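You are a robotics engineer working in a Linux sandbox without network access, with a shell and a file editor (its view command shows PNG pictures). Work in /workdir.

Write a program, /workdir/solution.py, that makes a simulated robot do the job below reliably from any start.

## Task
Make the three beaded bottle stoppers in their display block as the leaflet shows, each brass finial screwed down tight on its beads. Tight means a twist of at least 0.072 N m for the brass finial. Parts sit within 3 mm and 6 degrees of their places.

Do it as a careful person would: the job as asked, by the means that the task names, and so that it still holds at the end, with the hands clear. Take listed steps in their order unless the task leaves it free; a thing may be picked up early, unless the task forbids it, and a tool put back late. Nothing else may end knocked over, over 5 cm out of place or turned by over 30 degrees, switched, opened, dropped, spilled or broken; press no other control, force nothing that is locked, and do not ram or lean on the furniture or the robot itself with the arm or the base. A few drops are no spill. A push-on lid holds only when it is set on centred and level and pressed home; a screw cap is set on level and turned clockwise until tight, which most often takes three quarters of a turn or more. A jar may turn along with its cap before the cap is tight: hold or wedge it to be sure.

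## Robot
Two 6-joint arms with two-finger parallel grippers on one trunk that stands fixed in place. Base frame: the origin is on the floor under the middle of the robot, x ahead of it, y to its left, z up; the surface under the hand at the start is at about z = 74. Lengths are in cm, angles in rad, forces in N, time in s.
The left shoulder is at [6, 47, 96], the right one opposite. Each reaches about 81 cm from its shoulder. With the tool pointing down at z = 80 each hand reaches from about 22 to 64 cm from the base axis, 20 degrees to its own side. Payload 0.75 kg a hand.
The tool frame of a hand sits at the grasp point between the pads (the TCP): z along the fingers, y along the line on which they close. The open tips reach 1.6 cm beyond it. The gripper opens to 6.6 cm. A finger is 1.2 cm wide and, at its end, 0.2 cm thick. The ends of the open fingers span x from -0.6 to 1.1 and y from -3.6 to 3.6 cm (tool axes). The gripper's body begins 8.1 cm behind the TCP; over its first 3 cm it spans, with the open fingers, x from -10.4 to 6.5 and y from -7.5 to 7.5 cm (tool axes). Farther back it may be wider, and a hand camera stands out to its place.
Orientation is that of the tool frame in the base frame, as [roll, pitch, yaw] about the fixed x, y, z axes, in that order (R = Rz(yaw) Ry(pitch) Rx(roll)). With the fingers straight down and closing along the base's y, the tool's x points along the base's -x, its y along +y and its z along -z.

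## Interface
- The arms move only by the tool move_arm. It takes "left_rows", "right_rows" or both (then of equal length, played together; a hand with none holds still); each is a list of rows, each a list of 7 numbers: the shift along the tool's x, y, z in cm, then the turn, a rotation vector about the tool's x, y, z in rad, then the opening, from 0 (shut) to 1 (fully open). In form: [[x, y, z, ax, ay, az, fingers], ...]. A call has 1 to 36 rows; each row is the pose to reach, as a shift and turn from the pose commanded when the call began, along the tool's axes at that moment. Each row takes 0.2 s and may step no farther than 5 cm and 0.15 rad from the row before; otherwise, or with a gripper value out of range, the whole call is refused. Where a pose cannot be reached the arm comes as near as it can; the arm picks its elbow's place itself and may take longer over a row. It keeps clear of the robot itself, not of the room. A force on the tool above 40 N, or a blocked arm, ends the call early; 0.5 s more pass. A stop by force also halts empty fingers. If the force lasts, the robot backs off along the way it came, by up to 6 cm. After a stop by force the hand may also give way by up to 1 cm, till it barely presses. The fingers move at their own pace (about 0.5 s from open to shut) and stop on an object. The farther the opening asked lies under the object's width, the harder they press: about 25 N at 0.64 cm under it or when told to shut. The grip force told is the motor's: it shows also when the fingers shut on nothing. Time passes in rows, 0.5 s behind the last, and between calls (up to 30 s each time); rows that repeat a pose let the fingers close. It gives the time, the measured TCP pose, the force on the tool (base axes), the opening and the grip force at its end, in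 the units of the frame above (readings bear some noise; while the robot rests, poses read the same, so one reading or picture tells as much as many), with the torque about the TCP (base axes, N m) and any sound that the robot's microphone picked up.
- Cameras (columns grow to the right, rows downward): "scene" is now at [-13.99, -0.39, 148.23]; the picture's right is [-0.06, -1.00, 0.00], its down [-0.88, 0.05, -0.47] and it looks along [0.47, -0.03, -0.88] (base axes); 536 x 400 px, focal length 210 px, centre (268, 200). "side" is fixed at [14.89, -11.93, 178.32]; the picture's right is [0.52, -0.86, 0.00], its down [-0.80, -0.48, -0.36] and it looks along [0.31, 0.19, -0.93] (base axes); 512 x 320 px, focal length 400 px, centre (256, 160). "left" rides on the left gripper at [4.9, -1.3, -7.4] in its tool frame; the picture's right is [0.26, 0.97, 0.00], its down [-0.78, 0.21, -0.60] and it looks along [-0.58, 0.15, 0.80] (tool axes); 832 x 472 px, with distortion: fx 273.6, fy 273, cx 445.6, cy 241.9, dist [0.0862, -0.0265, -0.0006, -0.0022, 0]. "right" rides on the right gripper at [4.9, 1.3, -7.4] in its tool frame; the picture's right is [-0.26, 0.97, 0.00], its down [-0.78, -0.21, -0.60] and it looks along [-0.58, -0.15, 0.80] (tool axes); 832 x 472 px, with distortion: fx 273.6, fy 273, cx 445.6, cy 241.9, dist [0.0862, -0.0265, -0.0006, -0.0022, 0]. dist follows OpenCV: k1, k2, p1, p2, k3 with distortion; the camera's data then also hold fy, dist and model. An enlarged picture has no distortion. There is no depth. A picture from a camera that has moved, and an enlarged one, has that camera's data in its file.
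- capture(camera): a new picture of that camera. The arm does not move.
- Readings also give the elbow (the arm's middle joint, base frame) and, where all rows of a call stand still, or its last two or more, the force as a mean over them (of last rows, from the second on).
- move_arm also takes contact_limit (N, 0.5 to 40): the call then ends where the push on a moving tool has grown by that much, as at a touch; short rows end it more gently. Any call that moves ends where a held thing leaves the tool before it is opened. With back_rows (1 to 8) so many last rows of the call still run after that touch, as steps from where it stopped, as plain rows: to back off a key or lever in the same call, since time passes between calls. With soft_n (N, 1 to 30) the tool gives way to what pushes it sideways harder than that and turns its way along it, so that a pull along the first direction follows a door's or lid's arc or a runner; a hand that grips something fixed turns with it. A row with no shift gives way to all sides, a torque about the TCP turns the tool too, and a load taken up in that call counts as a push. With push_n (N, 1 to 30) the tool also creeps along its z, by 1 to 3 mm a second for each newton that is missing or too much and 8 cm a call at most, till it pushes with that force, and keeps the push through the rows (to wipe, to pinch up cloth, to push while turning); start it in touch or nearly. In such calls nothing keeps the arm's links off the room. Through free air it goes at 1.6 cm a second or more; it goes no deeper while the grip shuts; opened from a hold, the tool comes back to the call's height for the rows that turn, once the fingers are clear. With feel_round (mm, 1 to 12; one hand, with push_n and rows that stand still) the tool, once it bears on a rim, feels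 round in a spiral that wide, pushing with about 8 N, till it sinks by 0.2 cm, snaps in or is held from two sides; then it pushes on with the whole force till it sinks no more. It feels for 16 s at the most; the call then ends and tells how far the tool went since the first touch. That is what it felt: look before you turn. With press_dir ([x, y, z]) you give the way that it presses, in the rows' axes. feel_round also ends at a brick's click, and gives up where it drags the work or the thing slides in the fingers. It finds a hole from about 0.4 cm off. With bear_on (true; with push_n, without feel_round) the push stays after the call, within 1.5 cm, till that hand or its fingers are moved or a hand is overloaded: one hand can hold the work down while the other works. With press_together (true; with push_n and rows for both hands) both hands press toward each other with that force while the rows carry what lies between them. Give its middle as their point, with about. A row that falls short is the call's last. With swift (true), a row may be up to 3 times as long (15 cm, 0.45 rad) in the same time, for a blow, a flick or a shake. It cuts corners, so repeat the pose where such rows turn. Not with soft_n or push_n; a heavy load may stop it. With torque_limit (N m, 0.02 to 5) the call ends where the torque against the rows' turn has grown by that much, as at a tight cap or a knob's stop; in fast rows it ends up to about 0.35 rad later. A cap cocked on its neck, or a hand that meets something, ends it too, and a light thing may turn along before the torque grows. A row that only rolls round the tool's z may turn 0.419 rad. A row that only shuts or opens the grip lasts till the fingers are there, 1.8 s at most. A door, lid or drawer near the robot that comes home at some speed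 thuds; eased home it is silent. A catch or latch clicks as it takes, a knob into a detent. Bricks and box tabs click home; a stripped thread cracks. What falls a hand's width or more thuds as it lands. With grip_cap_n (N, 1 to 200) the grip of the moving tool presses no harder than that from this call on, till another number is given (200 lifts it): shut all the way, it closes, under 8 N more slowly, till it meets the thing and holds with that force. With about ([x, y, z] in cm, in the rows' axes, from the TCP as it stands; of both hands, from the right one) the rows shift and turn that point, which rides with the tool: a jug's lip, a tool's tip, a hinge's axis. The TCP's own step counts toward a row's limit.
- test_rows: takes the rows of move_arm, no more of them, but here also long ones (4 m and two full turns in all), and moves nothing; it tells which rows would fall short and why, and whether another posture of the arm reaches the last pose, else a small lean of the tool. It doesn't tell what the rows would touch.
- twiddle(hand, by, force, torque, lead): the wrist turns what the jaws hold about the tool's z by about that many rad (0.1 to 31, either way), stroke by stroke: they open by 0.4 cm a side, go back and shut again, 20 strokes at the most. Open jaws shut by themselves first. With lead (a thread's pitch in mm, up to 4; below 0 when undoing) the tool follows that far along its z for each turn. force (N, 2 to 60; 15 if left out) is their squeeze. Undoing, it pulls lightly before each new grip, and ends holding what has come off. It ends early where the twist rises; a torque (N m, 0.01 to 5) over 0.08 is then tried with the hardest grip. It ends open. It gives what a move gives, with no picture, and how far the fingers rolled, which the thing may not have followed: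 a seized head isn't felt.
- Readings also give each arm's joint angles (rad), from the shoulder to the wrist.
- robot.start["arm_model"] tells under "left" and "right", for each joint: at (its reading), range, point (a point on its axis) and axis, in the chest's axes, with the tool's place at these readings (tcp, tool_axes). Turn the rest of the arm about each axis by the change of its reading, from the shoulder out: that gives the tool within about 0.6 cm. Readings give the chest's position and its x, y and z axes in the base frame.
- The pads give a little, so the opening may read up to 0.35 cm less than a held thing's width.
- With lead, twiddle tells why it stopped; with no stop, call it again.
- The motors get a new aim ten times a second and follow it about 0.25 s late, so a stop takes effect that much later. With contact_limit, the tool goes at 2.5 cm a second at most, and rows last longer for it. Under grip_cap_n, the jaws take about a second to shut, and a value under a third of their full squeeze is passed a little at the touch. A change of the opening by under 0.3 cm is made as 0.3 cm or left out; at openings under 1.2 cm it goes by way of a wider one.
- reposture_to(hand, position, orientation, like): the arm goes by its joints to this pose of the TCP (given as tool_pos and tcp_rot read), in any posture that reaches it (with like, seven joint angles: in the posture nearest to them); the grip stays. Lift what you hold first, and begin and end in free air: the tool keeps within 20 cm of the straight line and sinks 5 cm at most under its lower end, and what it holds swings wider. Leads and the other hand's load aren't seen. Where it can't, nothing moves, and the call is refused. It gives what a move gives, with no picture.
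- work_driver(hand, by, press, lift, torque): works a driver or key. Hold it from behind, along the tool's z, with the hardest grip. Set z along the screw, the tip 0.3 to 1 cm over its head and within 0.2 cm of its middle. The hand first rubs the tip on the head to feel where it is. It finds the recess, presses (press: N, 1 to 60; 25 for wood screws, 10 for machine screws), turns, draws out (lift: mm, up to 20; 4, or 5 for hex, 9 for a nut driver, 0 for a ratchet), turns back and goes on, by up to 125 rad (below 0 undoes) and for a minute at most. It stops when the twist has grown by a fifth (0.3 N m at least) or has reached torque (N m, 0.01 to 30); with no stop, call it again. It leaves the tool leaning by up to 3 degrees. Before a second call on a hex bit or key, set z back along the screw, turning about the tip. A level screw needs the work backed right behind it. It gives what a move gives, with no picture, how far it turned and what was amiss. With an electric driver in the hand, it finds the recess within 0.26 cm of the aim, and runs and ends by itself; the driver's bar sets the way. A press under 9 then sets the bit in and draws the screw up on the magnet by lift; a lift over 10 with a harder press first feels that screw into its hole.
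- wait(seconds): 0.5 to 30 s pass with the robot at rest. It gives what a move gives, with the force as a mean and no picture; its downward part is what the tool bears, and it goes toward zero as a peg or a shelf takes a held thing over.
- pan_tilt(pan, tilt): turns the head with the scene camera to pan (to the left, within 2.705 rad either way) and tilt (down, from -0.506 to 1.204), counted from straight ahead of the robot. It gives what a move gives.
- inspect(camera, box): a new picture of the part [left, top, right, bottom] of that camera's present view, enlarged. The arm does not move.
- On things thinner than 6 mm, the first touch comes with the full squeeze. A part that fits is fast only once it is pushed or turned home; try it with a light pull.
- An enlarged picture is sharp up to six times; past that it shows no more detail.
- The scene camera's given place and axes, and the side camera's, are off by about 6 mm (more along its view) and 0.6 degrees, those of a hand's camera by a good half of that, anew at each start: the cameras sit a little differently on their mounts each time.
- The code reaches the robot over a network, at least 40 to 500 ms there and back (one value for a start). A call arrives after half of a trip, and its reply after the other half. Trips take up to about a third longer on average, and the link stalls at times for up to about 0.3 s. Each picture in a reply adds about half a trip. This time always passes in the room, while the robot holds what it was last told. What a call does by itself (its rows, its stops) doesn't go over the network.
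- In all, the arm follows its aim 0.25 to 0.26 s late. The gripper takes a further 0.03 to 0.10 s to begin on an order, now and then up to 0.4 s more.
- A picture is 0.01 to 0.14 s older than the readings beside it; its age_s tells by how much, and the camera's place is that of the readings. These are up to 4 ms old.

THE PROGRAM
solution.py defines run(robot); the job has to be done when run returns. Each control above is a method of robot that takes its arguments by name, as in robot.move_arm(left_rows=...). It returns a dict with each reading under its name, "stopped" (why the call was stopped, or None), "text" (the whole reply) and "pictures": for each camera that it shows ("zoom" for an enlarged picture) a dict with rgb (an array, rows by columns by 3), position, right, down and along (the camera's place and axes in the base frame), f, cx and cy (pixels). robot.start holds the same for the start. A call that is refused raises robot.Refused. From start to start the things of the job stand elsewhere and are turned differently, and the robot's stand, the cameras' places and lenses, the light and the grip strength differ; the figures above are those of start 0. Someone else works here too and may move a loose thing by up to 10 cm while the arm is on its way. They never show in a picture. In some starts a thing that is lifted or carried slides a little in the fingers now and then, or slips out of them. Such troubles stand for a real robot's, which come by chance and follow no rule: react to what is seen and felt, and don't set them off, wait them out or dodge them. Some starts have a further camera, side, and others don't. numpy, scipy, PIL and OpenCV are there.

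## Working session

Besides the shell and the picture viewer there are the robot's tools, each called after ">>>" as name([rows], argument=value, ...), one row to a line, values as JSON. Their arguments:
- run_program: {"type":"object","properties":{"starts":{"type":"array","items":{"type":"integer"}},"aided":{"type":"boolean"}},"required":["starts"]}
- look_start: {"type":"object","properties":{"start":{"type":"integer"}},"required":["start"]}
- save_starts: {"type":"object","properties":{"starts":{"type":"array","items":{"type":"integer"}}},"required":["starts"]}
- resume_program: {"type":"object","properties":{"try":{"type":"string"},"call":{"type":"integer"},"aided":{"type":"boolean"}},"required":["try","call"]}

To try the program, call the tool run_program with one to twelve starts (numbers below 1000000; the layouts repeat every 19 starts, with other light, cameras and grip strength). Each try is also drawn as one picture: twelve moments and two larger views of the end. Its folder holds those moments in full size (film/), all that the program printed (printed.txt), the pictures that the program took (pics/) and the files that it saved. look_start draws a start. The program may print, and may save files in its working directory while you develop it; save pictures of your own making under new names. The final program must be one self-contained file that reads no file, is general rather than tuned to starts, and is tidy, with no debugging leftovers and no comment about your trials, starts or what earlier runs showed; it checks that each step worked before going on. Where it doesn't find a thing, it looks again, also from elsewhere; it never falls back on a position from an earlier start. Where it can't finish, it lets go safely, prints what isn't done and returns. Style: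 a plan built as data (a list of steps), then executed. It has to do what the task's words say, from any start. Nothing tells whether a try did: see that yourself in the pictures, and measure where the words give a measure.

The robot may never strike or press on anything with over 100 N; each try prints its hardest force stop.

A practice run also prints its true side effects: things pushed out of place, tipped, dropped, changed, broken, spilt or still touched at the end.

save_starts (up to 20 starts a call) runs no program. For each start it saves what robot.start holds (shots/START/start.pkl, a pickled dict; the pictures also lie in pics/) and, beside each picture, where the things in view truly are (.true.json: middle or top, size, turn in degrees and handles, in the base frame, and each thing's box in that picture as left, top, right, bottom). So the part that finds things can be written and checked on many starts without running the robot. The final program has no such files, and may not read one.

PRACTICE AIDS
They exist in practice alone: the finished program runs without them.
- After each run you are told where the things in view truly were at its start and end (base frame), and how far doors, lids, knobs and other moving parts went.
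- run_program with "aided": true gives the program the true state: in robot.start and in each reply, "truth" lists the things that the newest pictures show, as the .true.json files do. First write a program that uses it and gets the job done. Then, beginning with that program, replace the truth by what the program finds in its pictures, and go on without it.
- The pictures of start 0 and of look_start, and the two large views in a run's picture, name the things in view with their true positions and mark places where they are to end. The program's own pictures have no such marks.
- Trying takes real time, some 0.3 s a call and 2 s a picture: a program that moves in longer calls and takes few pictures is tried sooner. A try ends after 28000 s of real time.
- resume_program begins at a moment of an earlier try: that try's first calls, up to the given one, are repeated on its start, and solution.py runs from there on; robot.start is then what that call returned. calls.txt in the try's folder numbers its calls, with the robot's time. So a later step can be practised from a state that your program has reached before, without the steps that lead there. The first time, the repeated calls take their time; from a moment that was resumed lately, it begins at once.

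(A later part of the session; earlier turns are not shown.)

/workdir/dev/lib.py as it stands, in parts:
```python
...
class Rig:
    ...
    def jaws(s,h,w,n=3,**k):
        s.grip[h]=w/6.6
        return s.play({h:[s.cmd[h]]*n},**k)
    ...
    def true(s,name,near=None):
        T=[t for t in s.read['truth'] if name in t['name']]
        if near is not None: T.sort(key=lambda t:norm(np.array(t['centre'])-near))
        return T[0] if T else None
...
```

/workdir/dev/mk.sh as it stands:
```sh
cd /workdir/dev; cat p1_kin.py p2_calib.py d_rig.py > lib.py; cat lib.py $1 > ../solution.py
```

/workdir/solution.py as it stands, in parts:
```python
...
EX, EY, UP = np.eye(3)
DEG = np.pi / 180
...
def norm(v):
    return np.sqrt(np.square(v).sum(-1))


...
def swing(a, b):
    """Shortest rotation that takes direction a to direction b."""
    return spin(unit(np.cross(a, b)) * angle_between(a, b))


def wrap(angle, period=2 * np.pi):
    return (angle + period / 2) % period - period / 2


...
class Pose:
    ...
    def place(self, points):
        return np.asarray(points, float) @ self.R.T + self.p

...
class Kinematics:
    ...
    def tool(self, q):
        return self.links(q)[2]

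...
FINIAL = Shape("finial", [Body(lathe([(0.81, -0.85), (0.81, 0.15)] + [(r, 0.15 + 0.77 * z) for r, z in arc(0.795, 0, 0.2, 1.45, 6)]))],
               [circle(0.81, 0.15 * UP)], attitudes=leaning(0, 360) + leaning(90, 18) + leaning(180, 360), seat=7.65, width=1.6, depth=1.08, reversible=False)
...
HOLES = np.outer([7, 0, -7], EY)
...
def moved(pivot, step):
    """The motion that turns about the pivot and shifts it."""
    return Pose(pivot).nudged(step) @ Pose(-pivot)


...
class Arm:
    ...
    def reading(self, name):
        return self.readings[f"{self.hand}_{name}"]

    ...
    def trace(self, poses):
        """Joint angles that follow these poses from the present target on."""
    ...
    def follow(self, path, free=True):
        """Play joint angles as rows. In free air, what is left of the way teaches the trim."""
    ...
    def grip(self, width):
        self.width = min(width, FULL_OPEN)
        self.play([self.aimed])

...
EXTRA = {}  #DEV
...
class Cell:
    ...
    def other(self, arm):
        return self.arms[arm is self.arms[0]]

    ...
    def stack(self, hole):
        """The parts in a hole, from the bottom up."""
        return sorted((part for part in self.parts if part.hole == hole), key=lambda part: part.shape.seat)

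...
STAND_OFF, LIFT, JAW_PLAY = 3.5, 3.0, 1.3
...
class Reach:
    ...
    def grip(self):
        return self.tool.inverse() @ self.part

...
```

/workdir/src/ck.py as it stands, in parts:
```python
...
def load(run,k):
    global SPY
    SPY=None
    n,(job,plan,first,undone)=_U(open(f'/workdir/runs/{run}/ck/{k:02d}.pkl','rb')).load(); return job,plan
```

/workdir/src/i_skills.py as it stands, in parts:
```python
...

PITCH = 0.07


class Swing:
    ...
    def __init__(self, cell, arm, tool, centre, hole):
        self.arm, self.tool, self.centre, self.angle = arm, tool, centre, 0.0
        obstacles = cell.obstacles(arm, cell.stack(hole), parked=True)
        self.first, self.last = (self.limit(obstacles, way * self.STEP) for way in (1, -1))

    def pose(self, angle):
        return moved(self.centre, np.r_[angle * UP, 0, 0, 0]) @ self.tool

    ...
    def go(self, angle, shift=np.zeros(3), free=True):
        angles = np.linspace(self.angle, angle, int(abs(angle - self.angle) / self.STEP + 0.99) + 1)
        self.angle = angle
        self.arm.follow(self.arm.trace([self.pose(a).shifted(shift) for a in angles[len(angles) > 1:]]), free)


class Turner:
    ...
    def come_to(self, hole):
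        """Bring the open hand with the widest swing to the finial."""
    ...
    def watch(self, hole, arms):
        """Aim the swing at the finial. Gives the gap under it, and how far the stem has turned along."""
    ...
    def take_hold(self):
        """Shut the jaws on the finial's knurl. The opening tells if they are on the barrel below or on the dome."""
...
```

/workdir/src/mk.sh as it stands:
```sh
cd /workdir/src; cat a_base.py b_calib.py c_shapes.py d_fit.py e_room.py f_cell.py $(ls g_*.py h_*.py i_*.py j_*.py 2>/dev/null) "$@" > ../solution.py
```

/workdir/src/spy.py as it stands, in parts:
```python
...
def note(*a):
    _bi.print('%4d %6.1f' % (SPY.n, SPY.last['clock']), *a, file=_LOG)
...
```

```bash
cd /workdir/src; cat a_base.py c_shapes.py
```

```text
"""Assemble three beaded bottle stoppers in their display block.

Lengths are in cm, angles in rad and forces in N, all in the robot's base frame.
"""
import heapq
import itertools
from contextlib import suppress
from dataclasses import dataclass, field

import cv2
import numpy as np
from scipy.optimize import linear_sum_assignment
from scipy.spatial import ConvexHull
from scipy.spatial.transform import Rotation

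HANDS = ("left", "right")
EX, EY, UP = np.eye(3)
DEG = np.pi / 180
FULL_OPEN = 6.6
TABLE_HEIGHT = 74.0


class Trouble(Exception):
    """A step did not go as planned."""


class Astray(Trouble):
    """The block, or what stands in it, is not where it was."""


# ------------------------------------------------------------------ geometry

def norm(v):
    return np.sqrt(np.square(v).sum(-1))


def unit(v):
    return np.asarray(v, float) / np.maximum(norm(v), 1e-12)[..., None]


def spin(vector):
    """Rotation matrix of a rotation vector."""
    return cv2.Rodrigues(np.asarray(vector, float))[0]


def spin_of(matrix):
    """Rotation vector of a rotation matrix."""
    return Rotation.from_matrix(matrix).as_rotvec()


def about(axis, angles):
    """Rotation matrices about the base axis with that index."""
    i, j = (axis + 1) % 3, (axis + 2) % 3
    matrix = np.zeros(np.shape(angles) + (3, 3))
    matrix[..., axis, axis] = 1
    matrix[..., i, i] = matrix[..., j, j] = np.cos(angles)
    matrix[..., j, i] = np.sin(angles)
    matrix[..., i, j] = -np.sin(angles)
    return matrix


def angle_between(a, b):
    return np.arccos(np.clip(unit(a) @ unit(b), -1, 1))


def swing(a, b):
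    """Shortest rotation that takes direction a to direction b."""
    return spin(unit(np.cross(a, b)) * angle_between(a, b))


def wrap(angle, period=2 * np.pi):
    return (angle + period / 2) % period - period / 2


def level(heading):
    return np.array([np.cos(heading), np.sin(heading), 0.0])


def heading_of(v):
    return np.arctan2(v[1], v[0])


def aim(heading, lean):
    """Tool axes with level jaws, the fingers leaning from straight down toward a heading."""
    return about(2, heading) @ about(1, np.pi - lean)


@dataclass
class Pose:
    p: np.ndarray
    R: np.ndarray = field(default_factory=lambda: np.eye(3))

    def __matmul__(self, other):
        return Pose(self.p + self.R @ other.p, self.R @ other.R)

    @property
    def axis(self):
        return self.R[..., 2]

    def inverse(self):
        return Pose(-self.R.T @ self.p, self.R.T)

    def place(self, points):
        return np.asarray(points, float) @ self.R.T + self.p

    def local(self, points):
        return (np.asarray(points, float) - self.p) @ self.R

    def shifted(self, by):
        return Pose(self.p + by, self.R)

    def raised(self, height):
        return self.shifted(UP * height)

    def nudged(self, gap):
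        """Turned on the spot and shifted, by a turn and a shift in base axes."""
        return Pose(self.p + gap[3:], spin(gap[:3]) @ self.R)

    def gap_to(self, other):
        return np.r_[spin_of(other.R @ self.R.T), other.p - self.p]

    def toward(self, other, share):
        return self.nudged(share * self.gap_to(other))


# ---------------------------------------------------------------- kinematics

class Kinematics:
    """One arm: shoulder, elbow and a roll-bend-roll wrist, and how far it lies from its readings."""

    JOINTS = [0, 1, 3, 4, 5, 6]
    # Spread of the error terms: joint zeros, sag of four joints, camera turn and shift.
    ERROR_SPREAD = np.r_[[1.5 * DEG] * 3, [3 * DEG] * 3, [0.5 * DEG] * 4, [0.4 * DEG] * 3, [0.3] * 3]

    def __init__(self, model, chest):
        points = np.array(model["point"])[self.JOINTS] + chest
        mirror = np.sign(model["axis"][0][2])
        self.signs = np.array([mirror, 1, 1, mirror, 1, mirror])
        self.limits = np.sort(np.array(model["range"])[self.JOINTS] * self.signs[:, None])
        yaw, pitch = self.joints_of(model["at"])[:2]
        self.shoulder = points[1]
        self.upper = (points[2] - points[1]) @ about(2, yaw) @ about(1, pitch) * [1, 0, 1]
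        self.fore, self.hand = norm(points[4] - points[2]), norm(np.array(model["tcp"]) + chest - points[4])
        self.reach = norm(self.upper) + self.fore
        self.errors = np.zeros(len(self.ERROR_SPREAD))

    def joints_of(self, reading):
        return np.array(reading)[self.JOINTS] * self.signs

    def links(self, q):
        """Elbow, wrist and tool pose at one set of joint angles or at many."""
        q = np.asarray(q)
        heading = about(2, q[..., 0])
        forearm = heading @ about(1, q[..., 1] + q[..., 2])
        axes = forearm @ about(2, q[..., 3]) @ about(1, q[..., 4]) @ about(2, q[..., 5])
        elbow = self.shoulder + heading @ about(1, q[..., 1]) @ self.upper
        wrist = elbow + self.fore * forearm[..., 2]
        return elbow, wrist, Pose(wrist + self.hand * axes[..., 2], axes)

    def tool(self, q):
        return self.links(q)[2]

    def spare(self, pose):
        """How much farther the wrist could stretch than this pose needs."""
        return self.reach - norm(pose.p - self.hand * pose.axis - self.shoulder)

    def solutions(self, pose, margin=0.12):
        """The elbow-up joint angles that reach a pose, with the wrist bent either way."""
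        wrist = pose.p - self.hand * pose.axis - self.shoulder
        span, upper = norm(wrist), norm(self.upper)
        if not 10 < span < self.reach:
            return []
        slope = np.arctan2(norm(wrist[:2]), wrist[2])
        rise = np.arccos((upper ** 2 + span ** 2 - self.fore ** 2) / (2 * upper * span))
        drop = np.arccos((self.fore ** 2 + span ** 2 - upper ** 2) / (2 * self.fore * span))
        yaw, pitch = heading_of(wrist), slope - rise - np.arctan2(self.upper[0], self.upper[2])
        rest = (about(2, yaw) @ about(1, slope + drop)).T @ pose.R
        roll, twist = np.arctan2(rest[1, 2], rest[0, 2]), np.arctan2(rest[2, 1], -rest[2, 0])
        bend = np.arccos(np.clip(rest[2, 2], -1, 1))
        wrists = [(roll, bend, twist), (wrap(roll + np.pi), -bend, wrap(twist + np.pi))]
        found = [np.array([yaw, pitch, slope + drop - pitch, *angles]) for angles in wrists]
        lower, upper = self.limits.T + self.errors[:6] + margin * np.outer([1, -1], [1, 0.25, 1, 1, 1, 1])
        return [q for q in found if np.all((lower < q) & (q < upper))]

    def solve(self, pose, near, margin=0.12):
        """The solution nearest to the given angles, or None out of reach."""
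        return min(self.solutions(pose, margin), key=lambda q: norm(q - near), default=None)

    def loads(self, q):
        """Gravity's torque on shoulder, elbow, forearm roll and wrist bend, in units of a usual load."""
        elbow, wrist, tool = self.links(q)
        upper, fore, hand = elbow - self.shoulder, wrist - elbow, 8 * tool.axis
        across = about(2, q[0])[:, 1]
        bend_axis = spin(unit(fore) * q[3]) @ across
        levers = np.array([2.5 * upper + 1.5 * fore + hand, 1.5 * fore + hand, hand, hand])
        axes = np.array([across, across, unit(fore), bend_axis])
        return (axes[:, 1] * levers[:, 0] - axes[:, 0] * levers[:, 1]) / [70, 40, 8, 8]

    def bend(self, q, errors=None):
        """How far the true joint angles lie from these readings."""
        errors = self.errors if errors is None else errors
        return errors[:6] + np.r_[0, errors[6:10] * self.loads(q), 0]

    def reading_for(self, q):
        return q - self.bend(q - self.errors[:6])

    def true_camera(self, q, told, errors=None):
        errors = self.errors if errors is None else errors
        mount = Pose(errors[13:16], spin(errors[10:13])) @ self.tool(q).inverse() @ told
        return self.tool(q + self.bend(q, errors)) @ mount

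    def lead(self, q, motion):
        """How far an aim must lie from the joints, against their sag and friction, to move them that way."""
        shoulder, elbow = self.loads(q)[:2]
        sag = np.array([0, -0.5 - 14 * shoulder, -1 - 7 * elbow, 0, 0, 0])
        friction = np.array([1.5, 1 + 9.5 * abs(shoulder), 6.5 + 1.5 * abs(elbow), 3, 3, 3])
        return 1e-3 * (sag + friction * np.clip(motion / [0.001, 0.0015, 0.002, 0.003, 0.003, 0.003], -1, 1))


# ------------------------------------------------------------------- cameras

class View:
    """A picture with the camera that took it."""

    def __init__(self, picture, camera):
        self.camera, self.joints, self.fingers = camera, None, []
        self.rgb = np.ascontiguousarray(picture["rgb"], np.uint8)
        axes = np.array([picture["right"], picture["down"], picture["along"]], float).T
        self.told = self.pose = Pose(np.array(picture["position"], float), spin(spin_of(axes)))
        self.focal = np.array([picture["f"], picture.get("fy", picture["f"])], float)
        self.centre = np.array([picture["cx"], picture["cy"]], float) - 0.5
        self.lens = np.array(picture.get("dist", np.zeros(5)), float)
        self.size = np.array(self.rgb.shape[1::-1])

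    @property
    def screens(self):
        """The fingers that ride in front of the camera."""
        return [(shape, self.pose @ pose) for shape, pose in self.fingers]

    def project(self, points):
        local = self.pose.local(points)
        flat = local[..., :2] / np.maximum(local[..., 2:], 1e-3)
        if self.lens.any():
            k1, k2, p1, p2, _ = self.lens
            x, y = flat[..., 0], flat[..., 1]
            r2 = np.minimum(x * x + y * y, 3.2)
            gain = 1 + k1 * r2 + k2 * r2 * r2
            flat = np.stack([x * gain + 2 * p1 * x * y + p2 * (r2 + 2 * x * x),
                             y * gain + 2 * p2 * x * y + p1 * (r2 + 2 * y * y)], -1)
        return flat * self.focal + self.centre

    def flat(self, pixels):
        """Pixels as points on the plane one unit ahead of the camera."""
        flat = (np.asarray(pixels, float).reshape(-1, 2) - self.centre) / self.focal
        if self.lens.any():
            flat = cv2.undistortPointsIter(flat[:, None], np.eye(3), self.lens, None, None, (3, 30, 1e-9))[:, 0]
        return flat

    def shows(self, points, margin=0):
        pixels = self.project(points)
        ahead = self.pose.local(points)[..., 2] > 1
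        return ahead & np.all((pixels >= margin) & (pixels < self.size - 1 - margin), axis=-1)

    def scale_at(self, point):
        """Pixels per cm at that point."""
        return self.focal[0] / self.pose.local(point)[..., 2]


def meet(origins, rays):
    """The point nearest to all the rays."""
    across = np.eye(3) - rays[:, :, None] * rays[:, None, :]
    return np.linalg.solve(across.sum(0) + 1e-9 * np.eye(3), np.einsum("nij,nj->i", across, origins))


# -------------------------------------------------------------------- shapes

def lathe(profile, sides=32):
    """Corners of a body turned about z from a list of (radius, height)."""
    return np.array([radius * level(turn) + height * UP
                     for radius, height in profile for turn in np.arange(sides) * 2 * np.pi / sides])


def arc(radius, middle, first, last, steps):
    """Profile of a ball between two latitudes."""
    return [(radius * np.cos(a), middle + radius * np.sin(a)) for a in np.linspace(first, last, steps)]


def corners_of(*spans):
    return np.array(list(itertools.product(*spans)), float)


def circle(radius, centre, facing=None):
    """Edge samples of a circle on a face, or round a wall when no facing is given."""
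    return np.array([[centre + radius * out, np.cross(UP, out) * radius * np.pi / 16] + 2 * [
        out if facing is None else facing] for out in lathe([(1, 0)])])


class Body:
    """A convex body: the planes of its faces, and edge samples as (point, run, normal, other normal)."""

    def __init__(self, corners, pitch=0.16):
        hull, edges = ConvexHull(corners), []
        for face, neighbours in enumerate(hull.neighbors):
            for k, other in enumerate(neighbours):
                normals = hull.equations[[face, other], :3]
                if other > face and normals[0] @ normals[1] < 0.9999:
                    start, end = corners[np.delete(hull.simplices[face], k)]
                    count = int(np.ceil(norm(end - start) / pitch))
                    run = (end - start) / count
                    edges += [[start + run * (n + 0.5), run, *normals] for n in range(count)]
        self.corners, self.edges = corners, np.array(edges)
        self.planes = np.unique(hull.equations.round(4), axis=0)
        self.middle, self.half = (corners.max(0) + corners.min(0)) / 2, np.ptp(corners, axis=0) / 2
        self.radius = norm(corners - self.middle).max()
        widest = norm((corners - self.middle)[:, :2]).max()
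        self.rounding = widest if widest < 1.2 * self.half[:2].min() else 0

    def hides(self, eye, points, swell):
        """Which of the points lie behind the body, once that is grown by the swell."""
        rays = points - eye
        near = norm(np.cross(unit(rays), self.middle - eye)) < self.radius + swell
        rates = rays[near] @ self.planes[:, :3].T
        times = (swell - self.planes @ np.r_[eye, 1]) / np.where(rates == 0, 1e-9, rates)
        near[near] = np.where(rates < 0, times, 0).max(1, initial=0) < np.where(rates < 0, 1, times).min(1, initial=1)
        return near


class Shape:
    """A thing made of convex bodies, with the lines that show on it.

    A part also has the attitudes in which it rests, the height of its seat over the block, and its grip:
    the width, the height on the part, and how far beyond the TCP that height is held.
    """

    def __init__(self, name, bodies, lines=(), padding=0.2, attitudes=(), seat=0.0, width=0.0, hold=0.0, depth=0.95,
                 reversible=True):
        self.name, self.bodies, self.padding, self.attitudes, self.seat = name, bodies, padding, attitudes, seat
        self.width, self.hold, self.depth, self.reversible = width, hold, depth, reversible
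        self.edges = np.concatenate([body.edges for body in bodies] + list(lines))
        fold = np.sum(self.edges[:, 2] * self.edges[:, 3], axis=1)
        self.sharp = (fold < np.cos(32 * DEG)) | (fold > 0.99999)
        self.corners = np.concatenate([body.corners for body in bodies])
        self.bottom, self.top = self.corners[:, 2].min(), self.corners[:, 2].max()
        self.radius = norm(self.corners).max()
        self.balls = np.array([(0, 0, body.middle[2] + z * max(body.half[2] - body.half[0], 0), body.half[0])
                               for body in bodies for z in (-1, 0, 1)])

    def standing(self, place, axes, ground):
        """The pose in which it rests on the ground with those axes."""
        return Pose(np.r_[place[:2], ground - (self.corners @ axes[2]).min()], axes)


def bore(radius):
    return [circle(radius, 0.9 * end * UP, end * UP) for end in (-1, 1)]


def rounded_box(half, radius):
    corner = np.unique(abs(lathe(arc(radius, 0, 0, np.pi / 2, 4), 12)).round(6), axis=0)
    return np.concatenate([(corner + half - radius) * signs for signs in corners_of(*[(-1, 1)] * 3)])


def leaning(tilt, step, whole=360):
    """Axes whose z is tilted by so many degrees, toward headings a step apart."""
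    return [about(2, heading * DEG) @ about(1, tilt * DEG) for heading in range(0, whole, step)]


CUBE = Shape("cube", [Body(rounded_box(np.array([0.925, 0.925, 0.895]), 0.1))], bore(0.29),
             attitudes=leaning(0, 15, 90) + leaning(90, 15, 180), seat=2.3, width=1.85)
ROUND = Shape("round", [Body(lathe(arc(1.146, 0, -0.9, 0.9, 9)))], bore(0.345),
              attitudes=leaning(0, 360) + leaning(55, 24) + leaning(75, 24) + leaning(90, 20, 180), seat=4.1, width=2.3)
BARREL = Shape("barrel", [Body(lathe([(0.755, 0.9 * end), (0.865, 0.785 * end), (0.865, 0.54 * end), (0.81, 0.45 * end)]))
                          for end in (-1, 1)] + [Body(lathe([(0.81, -0.45), (0.865, -0.36), (0.865, 0.36), (0.81, 0.45)]))],
               bore(0.34), attitudes=leaning(0, 360) + leaning(90, 18, 180), seat=5.9, width=1.73)
FINIAL = Shape("finial", [Body(lathe([(0.81, -0.85), (0.81, 0.15)] + [(r, 0.15 + 0.77 * z) for r, z in arc(0.795, 0, 0.2, 1.45, 6)]))],
               [circle(0.81, 0.15 * UP)], attitudes=leaning(0, 360) + leaning(90, 18) + leaning(180, 360), seat=7.65, width=1.6, depth=1.08, reversible=False)
STEM = Shape("stem", [Body(lathe([(1.5, -1.9), (1.5, -0.7)], 6)), Body(lathe([(0.19, -0.7), (0.19, 5.33)], 16)),
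                      Body(lathe([(0.55, -5.34), (0.81, -4.94), (0.88, -1.9)]))]
             + [Body(lathe([(0.94, z - 0.14), (0.94, z + 0.14)])) for z in (-3.0, -3.7, -4.4)],
             attitudes=leaning(88, 12), seat=2.1, width=3.0, hold=-1.35, depth=0.7, reversible=False)
COLLAR, ROD = Shape("collar", STEM.bodies[:1]), Shape("rod", STEM.bodies[1:2])
HOLES = np.outer([7, 0, -7], EY)
BLOCK = Shape("block", [Body(corners_of((-3.16, 3.16), (-10.98, 10.98), (-3.55, 0)), 0.4),
                        Body(corners_of((-3.95, 3.95), (-11.5, 11.5), (-4.2, -3.55)), 0.4)],
              [circle(1.025, hole, UP) for hole in HOLES])
BOARD = Shape("board", [Body(corners_of((-16, 16), (-40, 40), (-1.2, -0.2)), 1.0),
                        Body(corners_of((-15.6, 15.6), (-39.6, 39.6), (-0.2, 0)), 1.0)], padding=0)
TABLE = Shape("table", [Body(corners_of((-45, 45), (-150, 150), (-9, 0)), 99)], padding=0)
LEAFLET = Shape("leaflet", [Body(corners_of((0, 0.2), (-21, 21), (0.25, 30.25)), 1.0)], padding=0.4)
REST = Shape("rest", [Body(corners_of((0, 1.3), (-1.2, 1.2), (-4.6, 3.2)), 9)], padding=0)
FINGERS = [Shape("finger", [
    Body(np.r_[corners_of((-0.3, 0.7), (0, 0.2 * side), (1.6,)), corners_of((-2.8, 2.0), (0, 2.7 * side), (-4.8,))], 9),
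    Body(np.r_[corners_of((0, 2.75), (0, 2.9 * side), (-6, -4.2)), corners_of((-2, 2.3), (0, 2.9 * side), (-8,))], 9)])
    for side in (-1, 1)]


def fingers_of(tool, opening):
    return [(finger, tool @ Pose(EY * side * opening / 2)) for finger, side in zip(FINGERS, (-1, 1))]


def hidden(points, camera, things, swell):
    """Which of the points any of the things hides from a camera at that pose."""
    behind = np.zeros(len(points), bool)
    for shape, pose in things:
        eye, local = pose.local(camera.p), pose.local(points)
        for body in shape.bodies:
            behind |= body.hides(eye, local, swell)
    return behind


def outline(things, view, screens=(), count=120):
    """Evenly spread samples of the things' edges that show: points, pixels and normals in the picture."""
    edges = []
    for shape, pose in things:
        ahead = np.einsum("nsj,nj->ns", shape.edges[:, 2:], unit(pose.local(view.pose.p) - shape.edges[:, 0]))
        rim = ahead.prod(1) < 0
        edge = shape.edges[rim | (shape.sharp & (ahead.min(1) > 0.1))]
        edges.append(np.stack([pose.place(edge[:, 0]), edge[:, 1] @ pose.R.T], 1))
    points, runs = np.concatenate(edges).transpose(1, 0, 2)
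    runs = view.project(points + runs / 2) - view.project(points - runs / 2)
    lengths = np.cumsum(norm(runs) * view.shows(points, 3))
    picks = np.searchsorted(lengths, (np.arange(count) + 0.5) / count * lengths[-1])
    picks = picks[view.shows(points[picks], 3)]
    picks = picks[~hidden(points[picks], view.pose, things, -0.02)]
    picks = picks[~hidden(points[picks], view.pose, screens, 0.08)]
    return points[picks], view.project(points[picks]), unit(runs[picks, ::-1] * [1, -1])
```

```bash
cd /workdir/src; sed -n 343,372p i_skills.py; cat h_planner.py d_fit.py
```

```text
    def limit(self, obstacles, step):
        kinematics, last = self.arm.kinematics, None
        for count in range(11):
            pose = self.pose(count * step)
            q = kinematics.solve(pose, EASY_JOINTS if last is None else last)
            if (q is None or kinematics.spare(pose) < 1 or (last is not None and abs(q - last).max() > 0.5)
                    or room_for(obstacles, self.arm, q, FINIAL.width + JAW_PLAY) < 0.6):
                break
            last, reached = q, count * step
        return 0.0 if last is None else reached

    def go(self, angle, shift=np.zeros(3), free=True):
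        angles = np.linspace(self.angle, angle, int(abs(angle - self.angle) / self.STEP + 0.99) + 1)
        self.angle = angle
        self.arm.follow(self.arm.trace([self.pose(a).shifted(shift) for a in angles[len(angles) > 1:]]), free)


class Turner:
    """Screws a finial down in strokes, since the arms can't reach it from straight above."""

    def __init__(self, cell, scout, widths):
        self.cell, self.scout, self.widths, self.swing = cell, scout, widths, None

    def come_to(self, hole):
        """Bring the open hand with the widest swing to the finial."""
        cell, pose, swings = self.cell, self.cell.stack(hole)[-1].pose, []
        for arm, lean in itertools.product(cell.arms, np.array([30, 40, 50]) * DEG):
            tool = hand_at(FINIAL, pose, aim(heading_of(pose.p - arm.kinematics.shoulder), lean))
            swing = Swing(cell, arm, tool, pose.p, hole)
            swings.append(((swing.first - swing.last) * (2 - lean), swing))


# ------------------------------------------------------------ planning grips

LEANS = np.arange(-35, 51, 5) * DEG
HEADINGS = np.arange(-180, 180, 15) * DEG
STAND_OFF, LIFT, JAW_PLAY = 3.5, 3.0, 1.3
HOVER = 1.2


def hand_at(shape, pose, axes):
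    """Where a tool with these axes holds a part at that pose."""
    return Pose(pose.place(shape.hold * UP) - axes @ [0.22, 0, shape.depth], axes)


def release_of(shape):
    """Height over its seat at which a part is let go."""
    return {STEM: 0.55, FINIAL: 0.45}.get(shape, 0.25)


@dataclass
class Reach:
    """A hand with a part between its jaws. Its joints are those at the part, drawn back, and lifted.

    A snug reach, for a part in a tight place, holds it with the very tips and opens the jaws less.
    """
    arm: Arm
    lean: float
    tool: Pose
    part: Pose
    lift: float = LIFT
    cost: float = 0.0
    final: bool = False
    snug: bool = False
    joints: list = None

    @property
    def grip(self):
        return self.tool.inverse() @ self.part

    def opening(self, shape):
        return shape.width + JAW_PLAY - 0.4 * self.snug

    def is_near(self):
        """Whether the arm stands about where this reach begins."""
        return abs(self.joints[1] - self.arm.target).max() < 0.22

    def solve(self):
        """Whether the arm can do it. Stretched and twisted postures add to the cost."""
        kinematics = self.arm.kinematics
        poses = [self.tool, self.tool.shifted(-STAND_OFF * self.tool.axis), self.tool.raised(self.lift)]
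        spare, self.joints = min(map(kinematics.spare, poses)), []
        for pose in poses if spare > 0.4 else []:
            q = kinematics.solve(pose, self.joints[0] if self.joints else EASY_JOINTS)
            if q is not None and abs(q[4]) > 0.2 and all(abs(q - other).max() < 0.8 for other in self.joints):
                self.joints.append(q)
        if len(self.joints) < 3:
            return False
        roll, bend, twist = abs(self.joints[0][3:])
        self.cost += (0.25 * max(2.5 - spare, 0) + 0.08 * (roll + twist) + max(0.5 - bend, 0)
                      + 0.4 * abs(self.lean - 30 * DEG))
        return True


def room_for(obstacles, arm, q, opening):
    """The arm's free room at these joints. The fingers may all but touch, the rest keeps off."""
    gaps = obstacles.gaps(arm.balls(q, opening))
    return min(gaps[:2 * len(FINGER_BALLS)].min() + 0.1, gaps[2 * len(FINGER_BALLS):].min() - 0.5)


class Planner:
    """Finds the cheapest row of picks and puts that brings a part to a hole, or just out of the way.

    Parts are put down in between to change hands, to turn them, or to stand them up.
    """

    def __init__(self, cell, part, hole, whim=0.0, extra=()):
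        self.cell, self.part, self.shape, self.hole, self.whim = cell, part, part.shape, hole, whim
        self.obstacles = {arm: cell.obstacles(arm, [part], True, extra) for arm in cell.arms}
        self.spots = self.free_spots()

    def free_spots(self):
        places = self.cell.board.place(corners_of(np.arange(-13, -3, 1.5), np.arange(-36, 37, 1.5), (0,)))
        rooms = Obstacles(self.cell.screens([self.part]) + self.cell.fixtures, []).distances(places + UP).min(0)
        places = places[rooms > self.shape.radius + 2.5]
        wishes = np.array([(34, y) for y in (0, -12, 12, -26, 26)])
        return places[np.unique(norm(places[:, None, :2] - wishes).argmin(0))] if len(places) else []

    def picks(self, pose, snug=False):
        turned = abs(pose.axis[2]) > 0.99 and self.shape is not CUBE
        turns = HEADINGS if turned else HEADINGS[::12 if self.shape is STEM else 6]
        for arm, turn, lean in itertools.product(self.cell.arms, turns, LEANS):
            tool = hand_at(self.shape, pose, aim(heading_of(pose.R[:, 1]) - np.pi / 2 + turn, lean))
            tool = tool.raised(snug * (1.45 - self.shape.depth))
            endwise = abs(tool.R[:, 1] @ pose.axis) > 0.3
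            yield Reach(arm, lean, tool, pose, cost=0.4 * endwise + 2.5 * snug, snug=snug)

    def puts(self, pick):
        shape, arm, grip = self.shape, pick.arm, pick.grip
        leans = {pick.lean: 0}
        for end in [grip, grip @ Pose(np.zeros(3), about(0, np.pi))][:1 + shape.reversible]:
            lean = np.arctan2(-end.axis[0], -end.axis[2])
            if abs(end.axis[1]) > 0.1 or not -36 * DEG < lean < 76 * DEG:
                continue
            if shape is not STEM and lean < 73 * DEG:
                leans[min(lean, LEANS[-1])] = 1.5 * max(lean - LEANS[-1], 0)
            if self.hole is not None and (shape is not FINIAL or 0 < lean < 45 * DEG):
                place = self.cell.seat(shape, self.hole) + release_of(shape) * UP
                lift = self.cell.mouth(self.hole, shape)[2] + HOVER - shape.bottom - place[2]
                for seat in (Pose(place, aim(heading, lean) @ end.R) for heading in HEADINGS):
                    yield Reach(arm, lean, seat @ end.inverse(), seat, lift, final=True)
        for (lean, risk), spot, heading in itertools.product(leans.items(), self.spots, HEADINGS):
            rest = shape.standing(spot, aim(heading, lean) @ grip.R, spot[2] + 0.1)
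            yield Reach(arm, lean, rest @ grip.inverse(), rest, cost=1.5 + risk, final=self.hole is None)

    def crowding(self, reach, picking):
        """The cost of tight room and of a poor view, or None where the arm would hit something."""
        arm, opening = reach.arm, reach.opening(self.shape)
        at, back, lifted = reach.joints
        ways = [at, (at + back) / 2, back, lifted, at + (lifted - at) * 0.8 / reach.lift]
        rooms = [room_for(self.obstacles[arm], arm, q, opening) for q in ways]
        unseen = picking and hidden(reach.part.p[None], arm.camera_at(back), self.cell.screens([self.part]), 0.2)[0]
        if min(rooms) < -0.4 * reach.snug or unseen:
            return None
        return 1.2 * max(0.8 - min(rooms[1:]), 0) + 3 * reach.snug * max(0.3 - rooms[0], 0)

    def can_pick(self):
        return any(self.crowding(reach, True) is not None for reach in filter(Reach.solve, self.picks(self.part.pose)))

    def outcome(self, way):
        """What a way leads to: a grip in a hand, or a pose on the board."""
        last = way[-1]
        if len(way) % 2:
            return last.arm, round(last.lean, 2), tuple(last.grip.axis.round(1))
        pose = rested(self.shape, last.part, 0.45)
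        return tuple(pose.p[:2].round()), tuple(pose.R.round(1).ravel())

    def next_reaches(self, way):
        if len(way) % 2:
            return self.puts(way[-1])
        if not way:
            return itertools.chain(self.picks(self.part.pose), self.picks(self.part.pose, snug=True))
        return self.picks(self.cell.laid(self.shape, way[-1].part))

    def best(self, begun=()):
        """Cost and reaches of the cheapest way. Room is only measured for the reaches that come up."""
        queue, order, seen = [(0.0, 0, list(begun), True)], itertools.count(1), set()
        while queue:
            cost, _, way, measured = heapq.heappop(queue)
            if way and not way[-1].final and self.outcome(way) in seen:
                continue
            if not measured:
                extra = self.crowding(way[-1], len(way) % 2)
                if extra is not None:
                    heapq.heappush(queue, (cost + extra, next(order), way, True))
            elif way and way[-1].final:
                return cost, way
            elif len(way) < 8:
                seen.add(self.outcome(way) if way else None)
                for reach in filter(Reach.solve, self.next_reaches(way)):
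                    extra = 0.0 if not way and reach.is_near() else 0.3 + self.whim * np.random.random()
                    heapq.heappush(queue, (cost + reach.cost + extra, next(order), way + [reach], False))
        return np.inf, None


# ------------------------------------------------------------- model fitting

BEARINGS = 8


def spread(turn, shift, axes=np.eye(3)):
    """How far a pose may be off: turns about and shifts along those axes, one column for each."""
    return np.kron(np.eye(2), axes) * np.r_[np.ones(3) * turn, np.ones(3) * shift]


def moved(pivot, step):
    """The motion that turns about the pivot and shifts it."""
    return Pose(pivot).nudged(step) @ Pose(-pivot)


def flow(view, points, pivot, modes):
    """How the points' pixels move with each mode."""
    motion = np.cross(modes[:3].T[:, None], points - pivot) + modes[3:].T[:, None]
    return (view.project(points + 0.01 * motion) - view.project(points)) * 100


class Patch:
    """The edges in a part of a picture, at a scale where the given length spans about a pixel."""

    def __init__(self, view, centre, radius, grain, screens):
        self.view, scale = view, view.scale_at(centre)
        self.screens = [thing for thing in view.screens + screens if hidden(centre[None], view.pose, [thing], radius)[0]]
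        self.zoom = min(1.5, 1 / (grain * scale))
        self.corner = np.clip(view.project(centre) - 1.5 * radius * scale, 0, view.size - 8).astype(int)
        end = np.clip(view.project(centre) + 1.5 * radius * scale, self.corner + 8, view.size).astype(int)
        image = np.sqrt(view.rgb[self.corner[1]:end[1], self.corner[0]:end[0]] + np.float32(10))
        image = cv2.resize(image, None, fx=self.zoom, fy=self.zoom,
                           interpolation=cv2.INTER_AREA if self.zoom < 1 else cv2.INTER_CUBIC)
        image = cv2.GaussianBlur(image, (0, 0), 0.6 * max(1, self.zoom))
        self.slopes = np.concatenate([cv2.Scharr(image, -1, *way, scale=1 / 32) for way in ((1, 0), (0, 1))], axis=2)
        self.faint = 0.05 + 1.5 * np.percentile(norm(self.slopes), 25)
        self.maps = {}

    def local(self, pixels):
        return (pixels - self.corner + 0.5) * self.zoom - 0.5

    def crests(self, pixels, normals, reach):
        """Along each normal: offsets, and the strength of the edges that cross it there."""
        offsets = np.arange(-reach - 1, reach + 1.1, 0.5)
        spots = (self.local(pixels)[:, None] + offsets[:, None] * normals[:, None]).astype(np.float32)
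        slopes = np.stack([cv2.remap(np.ascontiguousarray(half), spots, None, cv2.INTER_LINEAR)
                           for half in np.split(self.slopes, 2, axis=2)], -1)
        across = norm(np.einsum("nscj,nj->nsc", slopes, normals))
        along = norm(np.einsum("nscj,nj->nsc", slopes, normals[:, ::-1] * [1, -1]))
        before, here, after = across[:, :-2], across[:, 1:-1], across[:, 2:]
        crest = (here > before) & (here >= after)
        fine = np.where(crest, (after - before) / np.maximum(4 * here - 2 * before - 2 * after, 1e-6), 0)
        strength = np.maximum(here - along[:, 1:-1], 0) ** 2 * crest
        return offsets[1:-1] + 0.5 * fine, strength / (strength + self.faint ** 2)

    def nearness(self, reach):
        """For each bearing of a normal: how near each pixel lies to a strong edge of that bearing."""
        if reach not in self.maps:
            rows, columns = np.indices(self.slopes.shape[:2], np.float32)
            maps = []
            for bearing in np.arange(BEARINGS) * np.pi / BEARINGS:
                c, s = np.float32([np.cos(bearing), np.sin(bearing)])
                across = norm(c * self.slopes[..., :3] + s * self.slopes[..., 3:])
                along = norm(s * self.slopes[..., :3] - c * self.slopes[..., 3:])
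                beside = [cv2.remap(across, columns + way * c, rows + way * s, cv2.INTER_LINEAR) for way in (-1, 1)]
                strength = np.maximum(across - 1.5 * along, 0) ** 2 * (across >= np.maximum(*beside))
                strength /= strength + np.float32(2 * self.faint) ** 2
                grown = cv2.dilate(strength, cv2.getStructuringElement(cv2.MORPH_ELLIPSE, (2 * reach + 1,) * 2))
                maps.append(cv2.GaussianBlur(grown, (0, 0), 0.7 * reach))
            self.maps[reach] = np.array(maps)
        return self.maps[reach]


@dataclass
class Fit:
    motion: Pose
    score: float


def search(things, pivot, modes, patches, rounds=((2, 1200), (2, 400), (1, 400), (1, 300))):
    """A random search over the modes for the state in which the things' outlines meet most edges."""
    random, count = np.random.default_rng(0), modes.shape[1]
    state, root = np.zeros(count), 1.2 * np.eye(count)
    for reach, tries in rounds:
        motion, steps = moved(pivot, modes @ state), random.normal(size=(tries, count)) @ root
        steps[0] = 0
        scores, total = np.zeros(tries), 1
        for patch in patches:
            points, pixels, normals = outline([(shape, motion @ pose) for shape, pose in things], patch.view, patch.screens, 60)
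            flows = flow(patch.view, points, motion.place(pivot), modes) * patch.zoom
            maps = patch.nearness(reach)
            spots = np.rint(patch.local(pixels) + np.tensordot(steps, flows, 1)).astype(int)
            spots = np.clip(spots, 0, np.array(maps.shape[:0:-1]) - 1)
            bearings = np.rint(heading_of(normals.T) / np.pi * BEARINGS).astype(int) % BEARINGS
            scores += maps[bearings, spots[..., 1], spots[..., 0]].sum(1)
            total += len(points)
        best = np.argsort(0.004 * norm(state + steps) ** 2 - scores / total)[:16]
        scatter = steps[best] - steps[best[0]]
        state, root = state + steps[best[0]], np.linalg.cholesky(scatter.T @ scatter / 24 + 1e-3 * np.eye(count)).T
    return state, scores[best[0]] / total


def polish(things, pivot, modes, patches, state, reaches):
    """Least squares on the edges next to the outlines. Gives the state and the share of outline that is met."""
    for reach in reaches:
        motion = moved(pivot, modes @ state)
        normal, pull, met, total = np.eye(len(state)), -state, 0.0, 10.0
        for patch in patches:
            points, pixels, normals = outline([(shape, motion @ pose) for shape, pose in things], patch.view, patch.screens)
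            if len(points):
                offsets, strength = patch.crests(pixels, normals, np.ceil(2 * reach))
                weights = strength * np.exp(-0.5 * (offsets / reach) ** 2)
                rows, best = np.arange(len(points)), weights.argmax(1)
                weight, miss = weights[rows, best], offsets[rows, best]
                rates = np.einsum("mnj,nj->nm", flow(patch.view, points, motion.place(pivot), modes), normals) * patch.zoom
                normal += rates.T * weight @ rates / reach ** 2
                pull += rates.T * weight @ miss / reach ** 2
                met, total = met + weight.sum(), total + len(points)
        state = state + np.linalg.solve(normal, pull)
    return state, met / total


class Looker:
    """Fits models to the pictures of one place."""

    def __init__(self, views, centre, radius, screens=(), grains=(0.1, 0.04)):
        self.views = [view for view in views if view.pose.local(centre)[2] > 3]
        self.coarse, self.fine = ([Patch(view, centre, radius, grain, list(screens)) for view in self.views]
                                  for grain in grains)

    def glance(self, shape, pose, slack):
        """Roughly how well the shape fits when it is only shifted."""
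        modes = spread(0, slack)[:, 3:5]
        return search([(shape, pose)], pose.p, modes, self.coarse, ((1, 600),))[1]

    def fit(self, things, pivot, modes, seek=True):
        modes = modes[:, norm(modes.T) > 0]
        state = np.zeros(modes.shape[1])
        if seek:
            state, _ = search(things, pivot, modes, self.coarse)
        state, _ = polish(things, pivot, modes, self.coarse, state, (1.5, 1.0))
        state, score = polish(things, pivot, modes, self.fine, state, (2.0, 1.4, 1.0, 1.0))
        return Fit(moved(pivot, modes @ state), score)
```

```bash
cd /workdir; ls runs; grep -n "screw_down" -A45 runs/023_start42/log.txt | cut -c1-200 | head -70; cat runs/024_start42/*.txt | grep -v "^ *[0-9]* .*\(move_arm\|inspect\)" | grep -v " M \|hold" | head -40 | cut -c1-250
```

```text
002_start3
003_start0
004_start3
005_start10
005_start3
005_start4
006_start3
007_start3
008_start3
009_start3
010_start3
011_start3
012_start3
013_start3
014_start3
015_start3
016_start3
017_start3
018_start3
019_start3
020_start3
021_start0
021_start5
022_start19
022_start20
022_start26
022_start28
022_start31
022_start36
023_start38
023_start42
024_start42
1 0.9 s reposture_to
2 1.7 s reposture_to
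5 8.3 s capture
7 10.0 s capture
9 12.3 s capture
11 14.3 s capture
13 16.8 s capture
15 20.9 s capture
17 24.0 s capture
19 25.9 s capture
21 28.5 s capture
23 30.8 s capture
25 33.5 s capture
27 35.4 s capture
29 37.8 s capture
31 39.9 s capture
33 42.7 s capture
35 45.0 s capture
37 47.4 s capture
39 50.3 s capture
41 52.7 s capture
44 59.3 s capture
46 61.0 s capture
48 63.3 s capture
50 65.4 s capture
52 67.9 s capture
54 72.0 s capture
56 75.2 s capture
58 77.1 s capture
60 79.6 s capture
62 81.9 s capture
64 84.7 s capture
66 86.7 s capture
68 89.0 s capture
70 91.2 s capture
72 93.9 s capture
74 96.2 s capture
76 98.6 s capture
78 101.5 s capture
80 103.9 s capture
```

```bash
cd /workdir; cat > src/t23.py <<'E'
import pickle,sys,numpy as np
d=pickle.load(open(f'/workdir/runs/{sys.argv[1]}/spy.pkl','rb'))
last=None
for i,(n,k,r) in enumerate(d['log']):
    T=r.get('truth') or []
    S=[t for t in T if abs(t['centre'][0]-52)<1.5 and abs(t['centre'][1]+4)<1.5]
    s=' '.join('%s:%s'%(t['name'].split()[-1][:4] if 'bead' not in t['name'] else t['name'].split()[-2][:4],int(t['yaw'])) for t in sorted(S,key=lambda t:t['centre'][2]))
    if s!=last and i%int(sys.argv[2])==0: print(i+d['offset'],s)
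    last=s
print(T[0]); print([t for t in T if 'block' in t['name']])
E
python3 src/t23.py 024_start42 3 | cut -c1-400; cat start0/pics/000_side.json | head -30; ls start0 shots | head -40
```

```text
407 bloc:-90 stem:-30 cube:150 roun:-88 barr:-1 fini:-105
416 bloc:-90 stem:-30 cube:150 roun:-87 barr:0 fini:-104
419 bloc:-90 stem:-74 cube:106 roun:-131 barr:-44 fini:-163
425 bloc:-90 stem:-75 cube:105 roun:-132 barr:-45 fini:-164
434 bloc:-90 stem:-160 cube:20 roun:143 barr:-130 fini:106
443 bloc:-90 stem:114 cube:-66 roun:57 barr:143 fini:19
449 bloc:-90 stem:83 cube:-97 roun:26 barr:112 fini:-12
455 bloc:-90 stem:52 cube:-128 roun:-5 barr:81 fini:-43
458 bloc:-90 stem:8 cube:-172 roun:-49 barr:38 fini:-102
464 bloc:-90 stem:9 cube:-171 roun:-49 barr:38 fini:-101
467 bloc:-90 stem:-44 cube:136 roun:-101 barr:-14 fini:-154
473 bloc:-90 stem:-99 cube:81 roun:-156 barr:-69 fini:147
482 bloc:-90 stem:-129 cube:51 roun:173 barr:-100 fini:115
485 bloc:-90 stem:-160 cube:20 roun:142 barr:-131 fini:84
488 bloc:-90 stem:-159 cube:21 roun:144 barr:-130 fini:86
497 bloc:-90 stem:155 cube:-25 roun:97 barr:-176 fini:36
500 bloc:-90 stem:103 cube:-77 roun:46 barr:133 fini:-16
506 bloc:-90 stem:49 cube:-131 roun:-9 barr:78 fini:-70
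512 bloc:-90 stem:33 cube:-147 roun:-25 barr:62 fini:-96
518 bloc:-90 stem:1 cube:-179 roun:-56 barr:31 fini:-128
521 bloc:-90 stem:-56 cube:124 roun:-114 barr:-27 fini:173
530 bloc:-90 stem:-104 cube:76 roun:-162 barr:-75 fini:125
536 bloc:-90 stem:-103 cube:77 roun:-160 barr:-74 fini:126
539 bloc:-90 stem:-104 cube:76 roun:-162 barr:-75 fini:74
545 bloc:-90 stem:-143 cube:36 roun:159 barr:-114 fini:35
551 bloc:-90 stem:-151 cube:29 roun:151 barr:-122 fini:17
554 bloc:-90 stem:-180 cube:0 roun:123 barr:-151 fini:-12
{'name': 'stopper stem', 'centre': [52.1, -23.0, 76.5], 'size': [3.0, 2.6, 10.7], 'yaw': -90.0, 'tilt': 90, 'foot_top_z': [75.2, 77.8]}
[{'name': 'display block', 'centre': [52.1, -3.8, 77.3], 'size': [23.2, 8.0, 4.2], 'yaw': -90.0, 'tilt': 0, 'foot_top_z': [75.2, 79.4]}]
{"position": [14.89, -11.93, 178.32], "right": [0.5153, -0.857, 0.0], "down": [-0.7988, -0.4803, -0.3623], "along": [0.3105, 0.1867, -0.9321], "f": 400.5, "cx": 256.0, "cy": 160.0, "age_s": 0.023}shots:
0
1
10
11
12
13
14
15
16
17
18
2
3
4
5
6
7
8
9

start0:
pics
```

```bash
cd /workdir; python3 src/t23.py 023_start42 7 | cut -c1-100 | tail -45; python3 - <<'E'
import json
d=json.load(open('/workdir/shots/0/pics/000_scene.true.json'))
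print(json.dumps(d)[:1500])
E
```

```text
0 
63 
105 bloc:-90 stem:-46
112 bloc:-90 stem:-46
161 bloc:-90 stem:-45 cube:132 roun:-105 barr:-25
175 stem:-45 cube:132 roun:-105 barr:-24
189 bloc:-90 stem:-47 cube:132 roun:-106 barr:-26 fini:-157
217 bloc:-90 stem:146 cube:-34 roun:88 barr:167 fini:-98
385 bloc:-90 stem:131 cube:-49 roun:74 barr:161 fini:-102
{'name': 'stopper stem', 'centre': [52.1, -23.0, 76.5], 'size': [3.0, 2.6, 10.7], 'yaw': -90.0, 'til
[{'name': 'display block', 'centre': [52.0, -4.0, 77.3], 'size': [23.2, 8.0, 4.2], 'yaw': -90.0, 'ti
{"time_s": 0.0, "things": [{"name": "stopper stem", "centre": [52.1, -18.0, 76.5], "size": [3.0, 2.6, 10.7], "yaw": -90.0, "tilt": 90, "foot_top_z": [75.2, 77.8], "box": [297, 135, 303, 154]}, {"name": "teal cube bead", "centre": [32.1, 32.4, 76.1], "size": [1.9, 1.9, 1.8], "yaw": 151.0, "tilt": 0, "foot_top_z": [75.2, 77.0], "box": [177, 185, 185, 192]}, {"name": "white round bead", "centre": [39.4, 18.5, 76.1], "size": [2.3, 2.3, 1.8], "yaw": -56.0, "tilt": 0, "foot_top_z": [75.2, 77.0]}, {"name": "pink barrel bead", "centre": [55.5, 20.2, 76.1], "size": [1.8, 1.8, 1.8], "yaw": 124.0, "tilt": 0, "foot_top_z": [75.2, 77.0]}, {"name": "stopper stem", "centre": [52.1, -24.2, 76.5], "size": [3.0, 2.6, 10.7], "yaw": -90.0, "tilt": 90, "foot_top_z": [75.2, 77.8], "box": [310, 135, 317, 154]}, {"name": "purple cube bead", "centre": [40.5, 1.8, 76.1], "size": [1.9, 1.9, 1.8], "yaw": -173.0, "tilt": 0, "foot_top_z": [75.2, 77.0]}, {"name": "yellow round bead", "centre": [57.6, 32.7, 76.1], "size": [2.3, 2.3, 1.8], "yaw": 2.0, "tilt": 0, "foot_top_z": [75.2, 77.0]}, {"name": "teal barrel bead", "centre": [46.0, 31.0, 76.1], "size": [1.8, 1.8, 1.8], "yaw": 95.0, "tilt": 0, "foot_top_z": [75.2, 77.0]}, {"name": "stopper stem", "centre":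 [52.1, -30.4, 76.5], "size": [3.0, 2.6, 10.7], "yaw": -90.0, "tilt": 90, "foot_top_z": [75.2, 77.8], "box": [324, 134, 331, 153]}, {"name": "pink cube bead", "centre": [27.6, 13.9, 74.9], "size": [1.9, 1.9, 1.8], "yaw": -50.0, "tilt": 90, "foot_top_z": 
```

```bash
cd /workdir/src; cat ed.py; python3 - <<'E'
exec(open('/workdir/src/ed.py').read())
s=open('i_skills.py').read()
a=s.index('    def go(self, angle, shift=np.zeros(3), free=True):'); b=s.index('class Turner:')
s=s[:a]+'''    def go(self, angle, tilt=0.0, free=True):
        """Swing to that angle, with the stopper tilted in its hole along the line of the jaws."""
        angles = np.linspace(self.angle, angle, int(abs(angle - self.angle) / self.STEP + 0.99) + 1)
        tilted = moved(self.centre - PIVOT_DEPTH * UP, np.r_[tilt * np.cross(UP, self.aside), 0, 0, 0])
        self.angle = angle
        self.arm.follow(self.arm.trace([tilted @ self.pose(a) for a in angles[len(angles) > 1:]]), free)


'''+s[b:]
s=s.replace("PITCH = 0.07\n","PIVOT_DEPTH = 9.0\n")
s=s.replace("""        obstacles = cell.obstacles(arm, cell.stack(hole), parked=True)
        self.first,""","""        self.aside = tool.R[:, 1] * np.sign(tool.R[:, 1] @ (arm.kinematics.shoulder - centre) * 0 + arm.side * tool.R[1, 1])
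        obstacles = cell.obstacles(arm, cell.stack(hole), parked=True)
        self.first,""")
open('i_skills.py','w').write(s)
E
cat > x4.py <<'E'
RESUME = '/workdir/runs/023_start42/ck/07.pkl'
class Meter:
    def __init__(s, job, hole): s.job, s.hole, s.rel, s.tot, s.sy, s.stot = job, hole, None, 0, None, 0
    def __call__(s, *tag):
        p = s.job.cell.block.place(HOLES[s.hole]); T = SPY.last['truth']; arm = s.job.turner.swing.arm
        f, st = (min([t for t in T if n in t['name']], key=lambda t: norm(np.array(t['centre']) - p)) for n in ('finial', 'stem'))
        b = [t['centre'] for t in T if 'block' in t['name']]
        rel = f['yaw'] - st['yaw']
        if s.rel is not None: s.tot -= wrap(rel - s.rel, 360); s.stot -= wrap(st['yaw'] - s.sy, 360)
        s.rel, s.sy = rel, st['yaw']
        note('M', *tag, 'net', s.tot, 'stem', s.stot, 'tilt', st['tilt'], f['centre'], b, 'open', arm.opening, arm.reading('finger_force'), 'F', arm.reading('force'), 'Tz', arm.reading('wrist_torque')[2])
def wstroke(t, m, angle, tilt, tag):
    sw = t.swing; sw.go(angle / 2); t.take_hold(); sw.go(sw.angle, tilt, free=False)
    sw.go(-angle / 2, tilt, free=False); m('end', tag)
    sw.go(sw.angle, free=False); sw.arm.grip(FINIAL.width + JAW_PLAY)
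def EXPERIMENT(job):
    t = job.turner; t.come_to(1); m = Meter(job, 1); m('start', t.swing.aside)
    for cap, w in [(12, 2), (12, 2), (12, 4), (12, 4), (12, 6), (12, 6), (12, 8), (12, 8), (12, 10), (12, 10), (12, 10), (16, 10), (16, 10), (16, 10), (20, 10), (20, 10), (20, 12), (25, 12), (25, 12), (25, 12), (200, 12), (200, 12), (200, 12), (200, 14), (200, 14)]:
        EXTRA['grip_cap_n'] = cap
        wstroke(t, m, 45 * DEG, w * DEG, (cap, w))
    t.watch(1, [t.swing.arm, job.cell.other(t.swing.arm)])
E
sh mk.sh spy.py x4.py; python3 -c "import ast;ast.parse(open('/workdir/solution.py').read())"; grep -n "PITCH" i_skills.py j_plan.py
```

```text
import os; os.chdir('/workdir/src')
def sub(f,a,b,n=1):
    s=open(f).read(); assert s.count(a)>=1,(f,a); open(f,'w').write(s.replace(a,b) if n==0 else s.replace(a,b,n))
def between(f,a,b,new):
    s=open(f).read(); i=s.index(a); j=s.index(b,i) if b else len(s); open(f,'w').write(s[:i]+new+s[j:])
```

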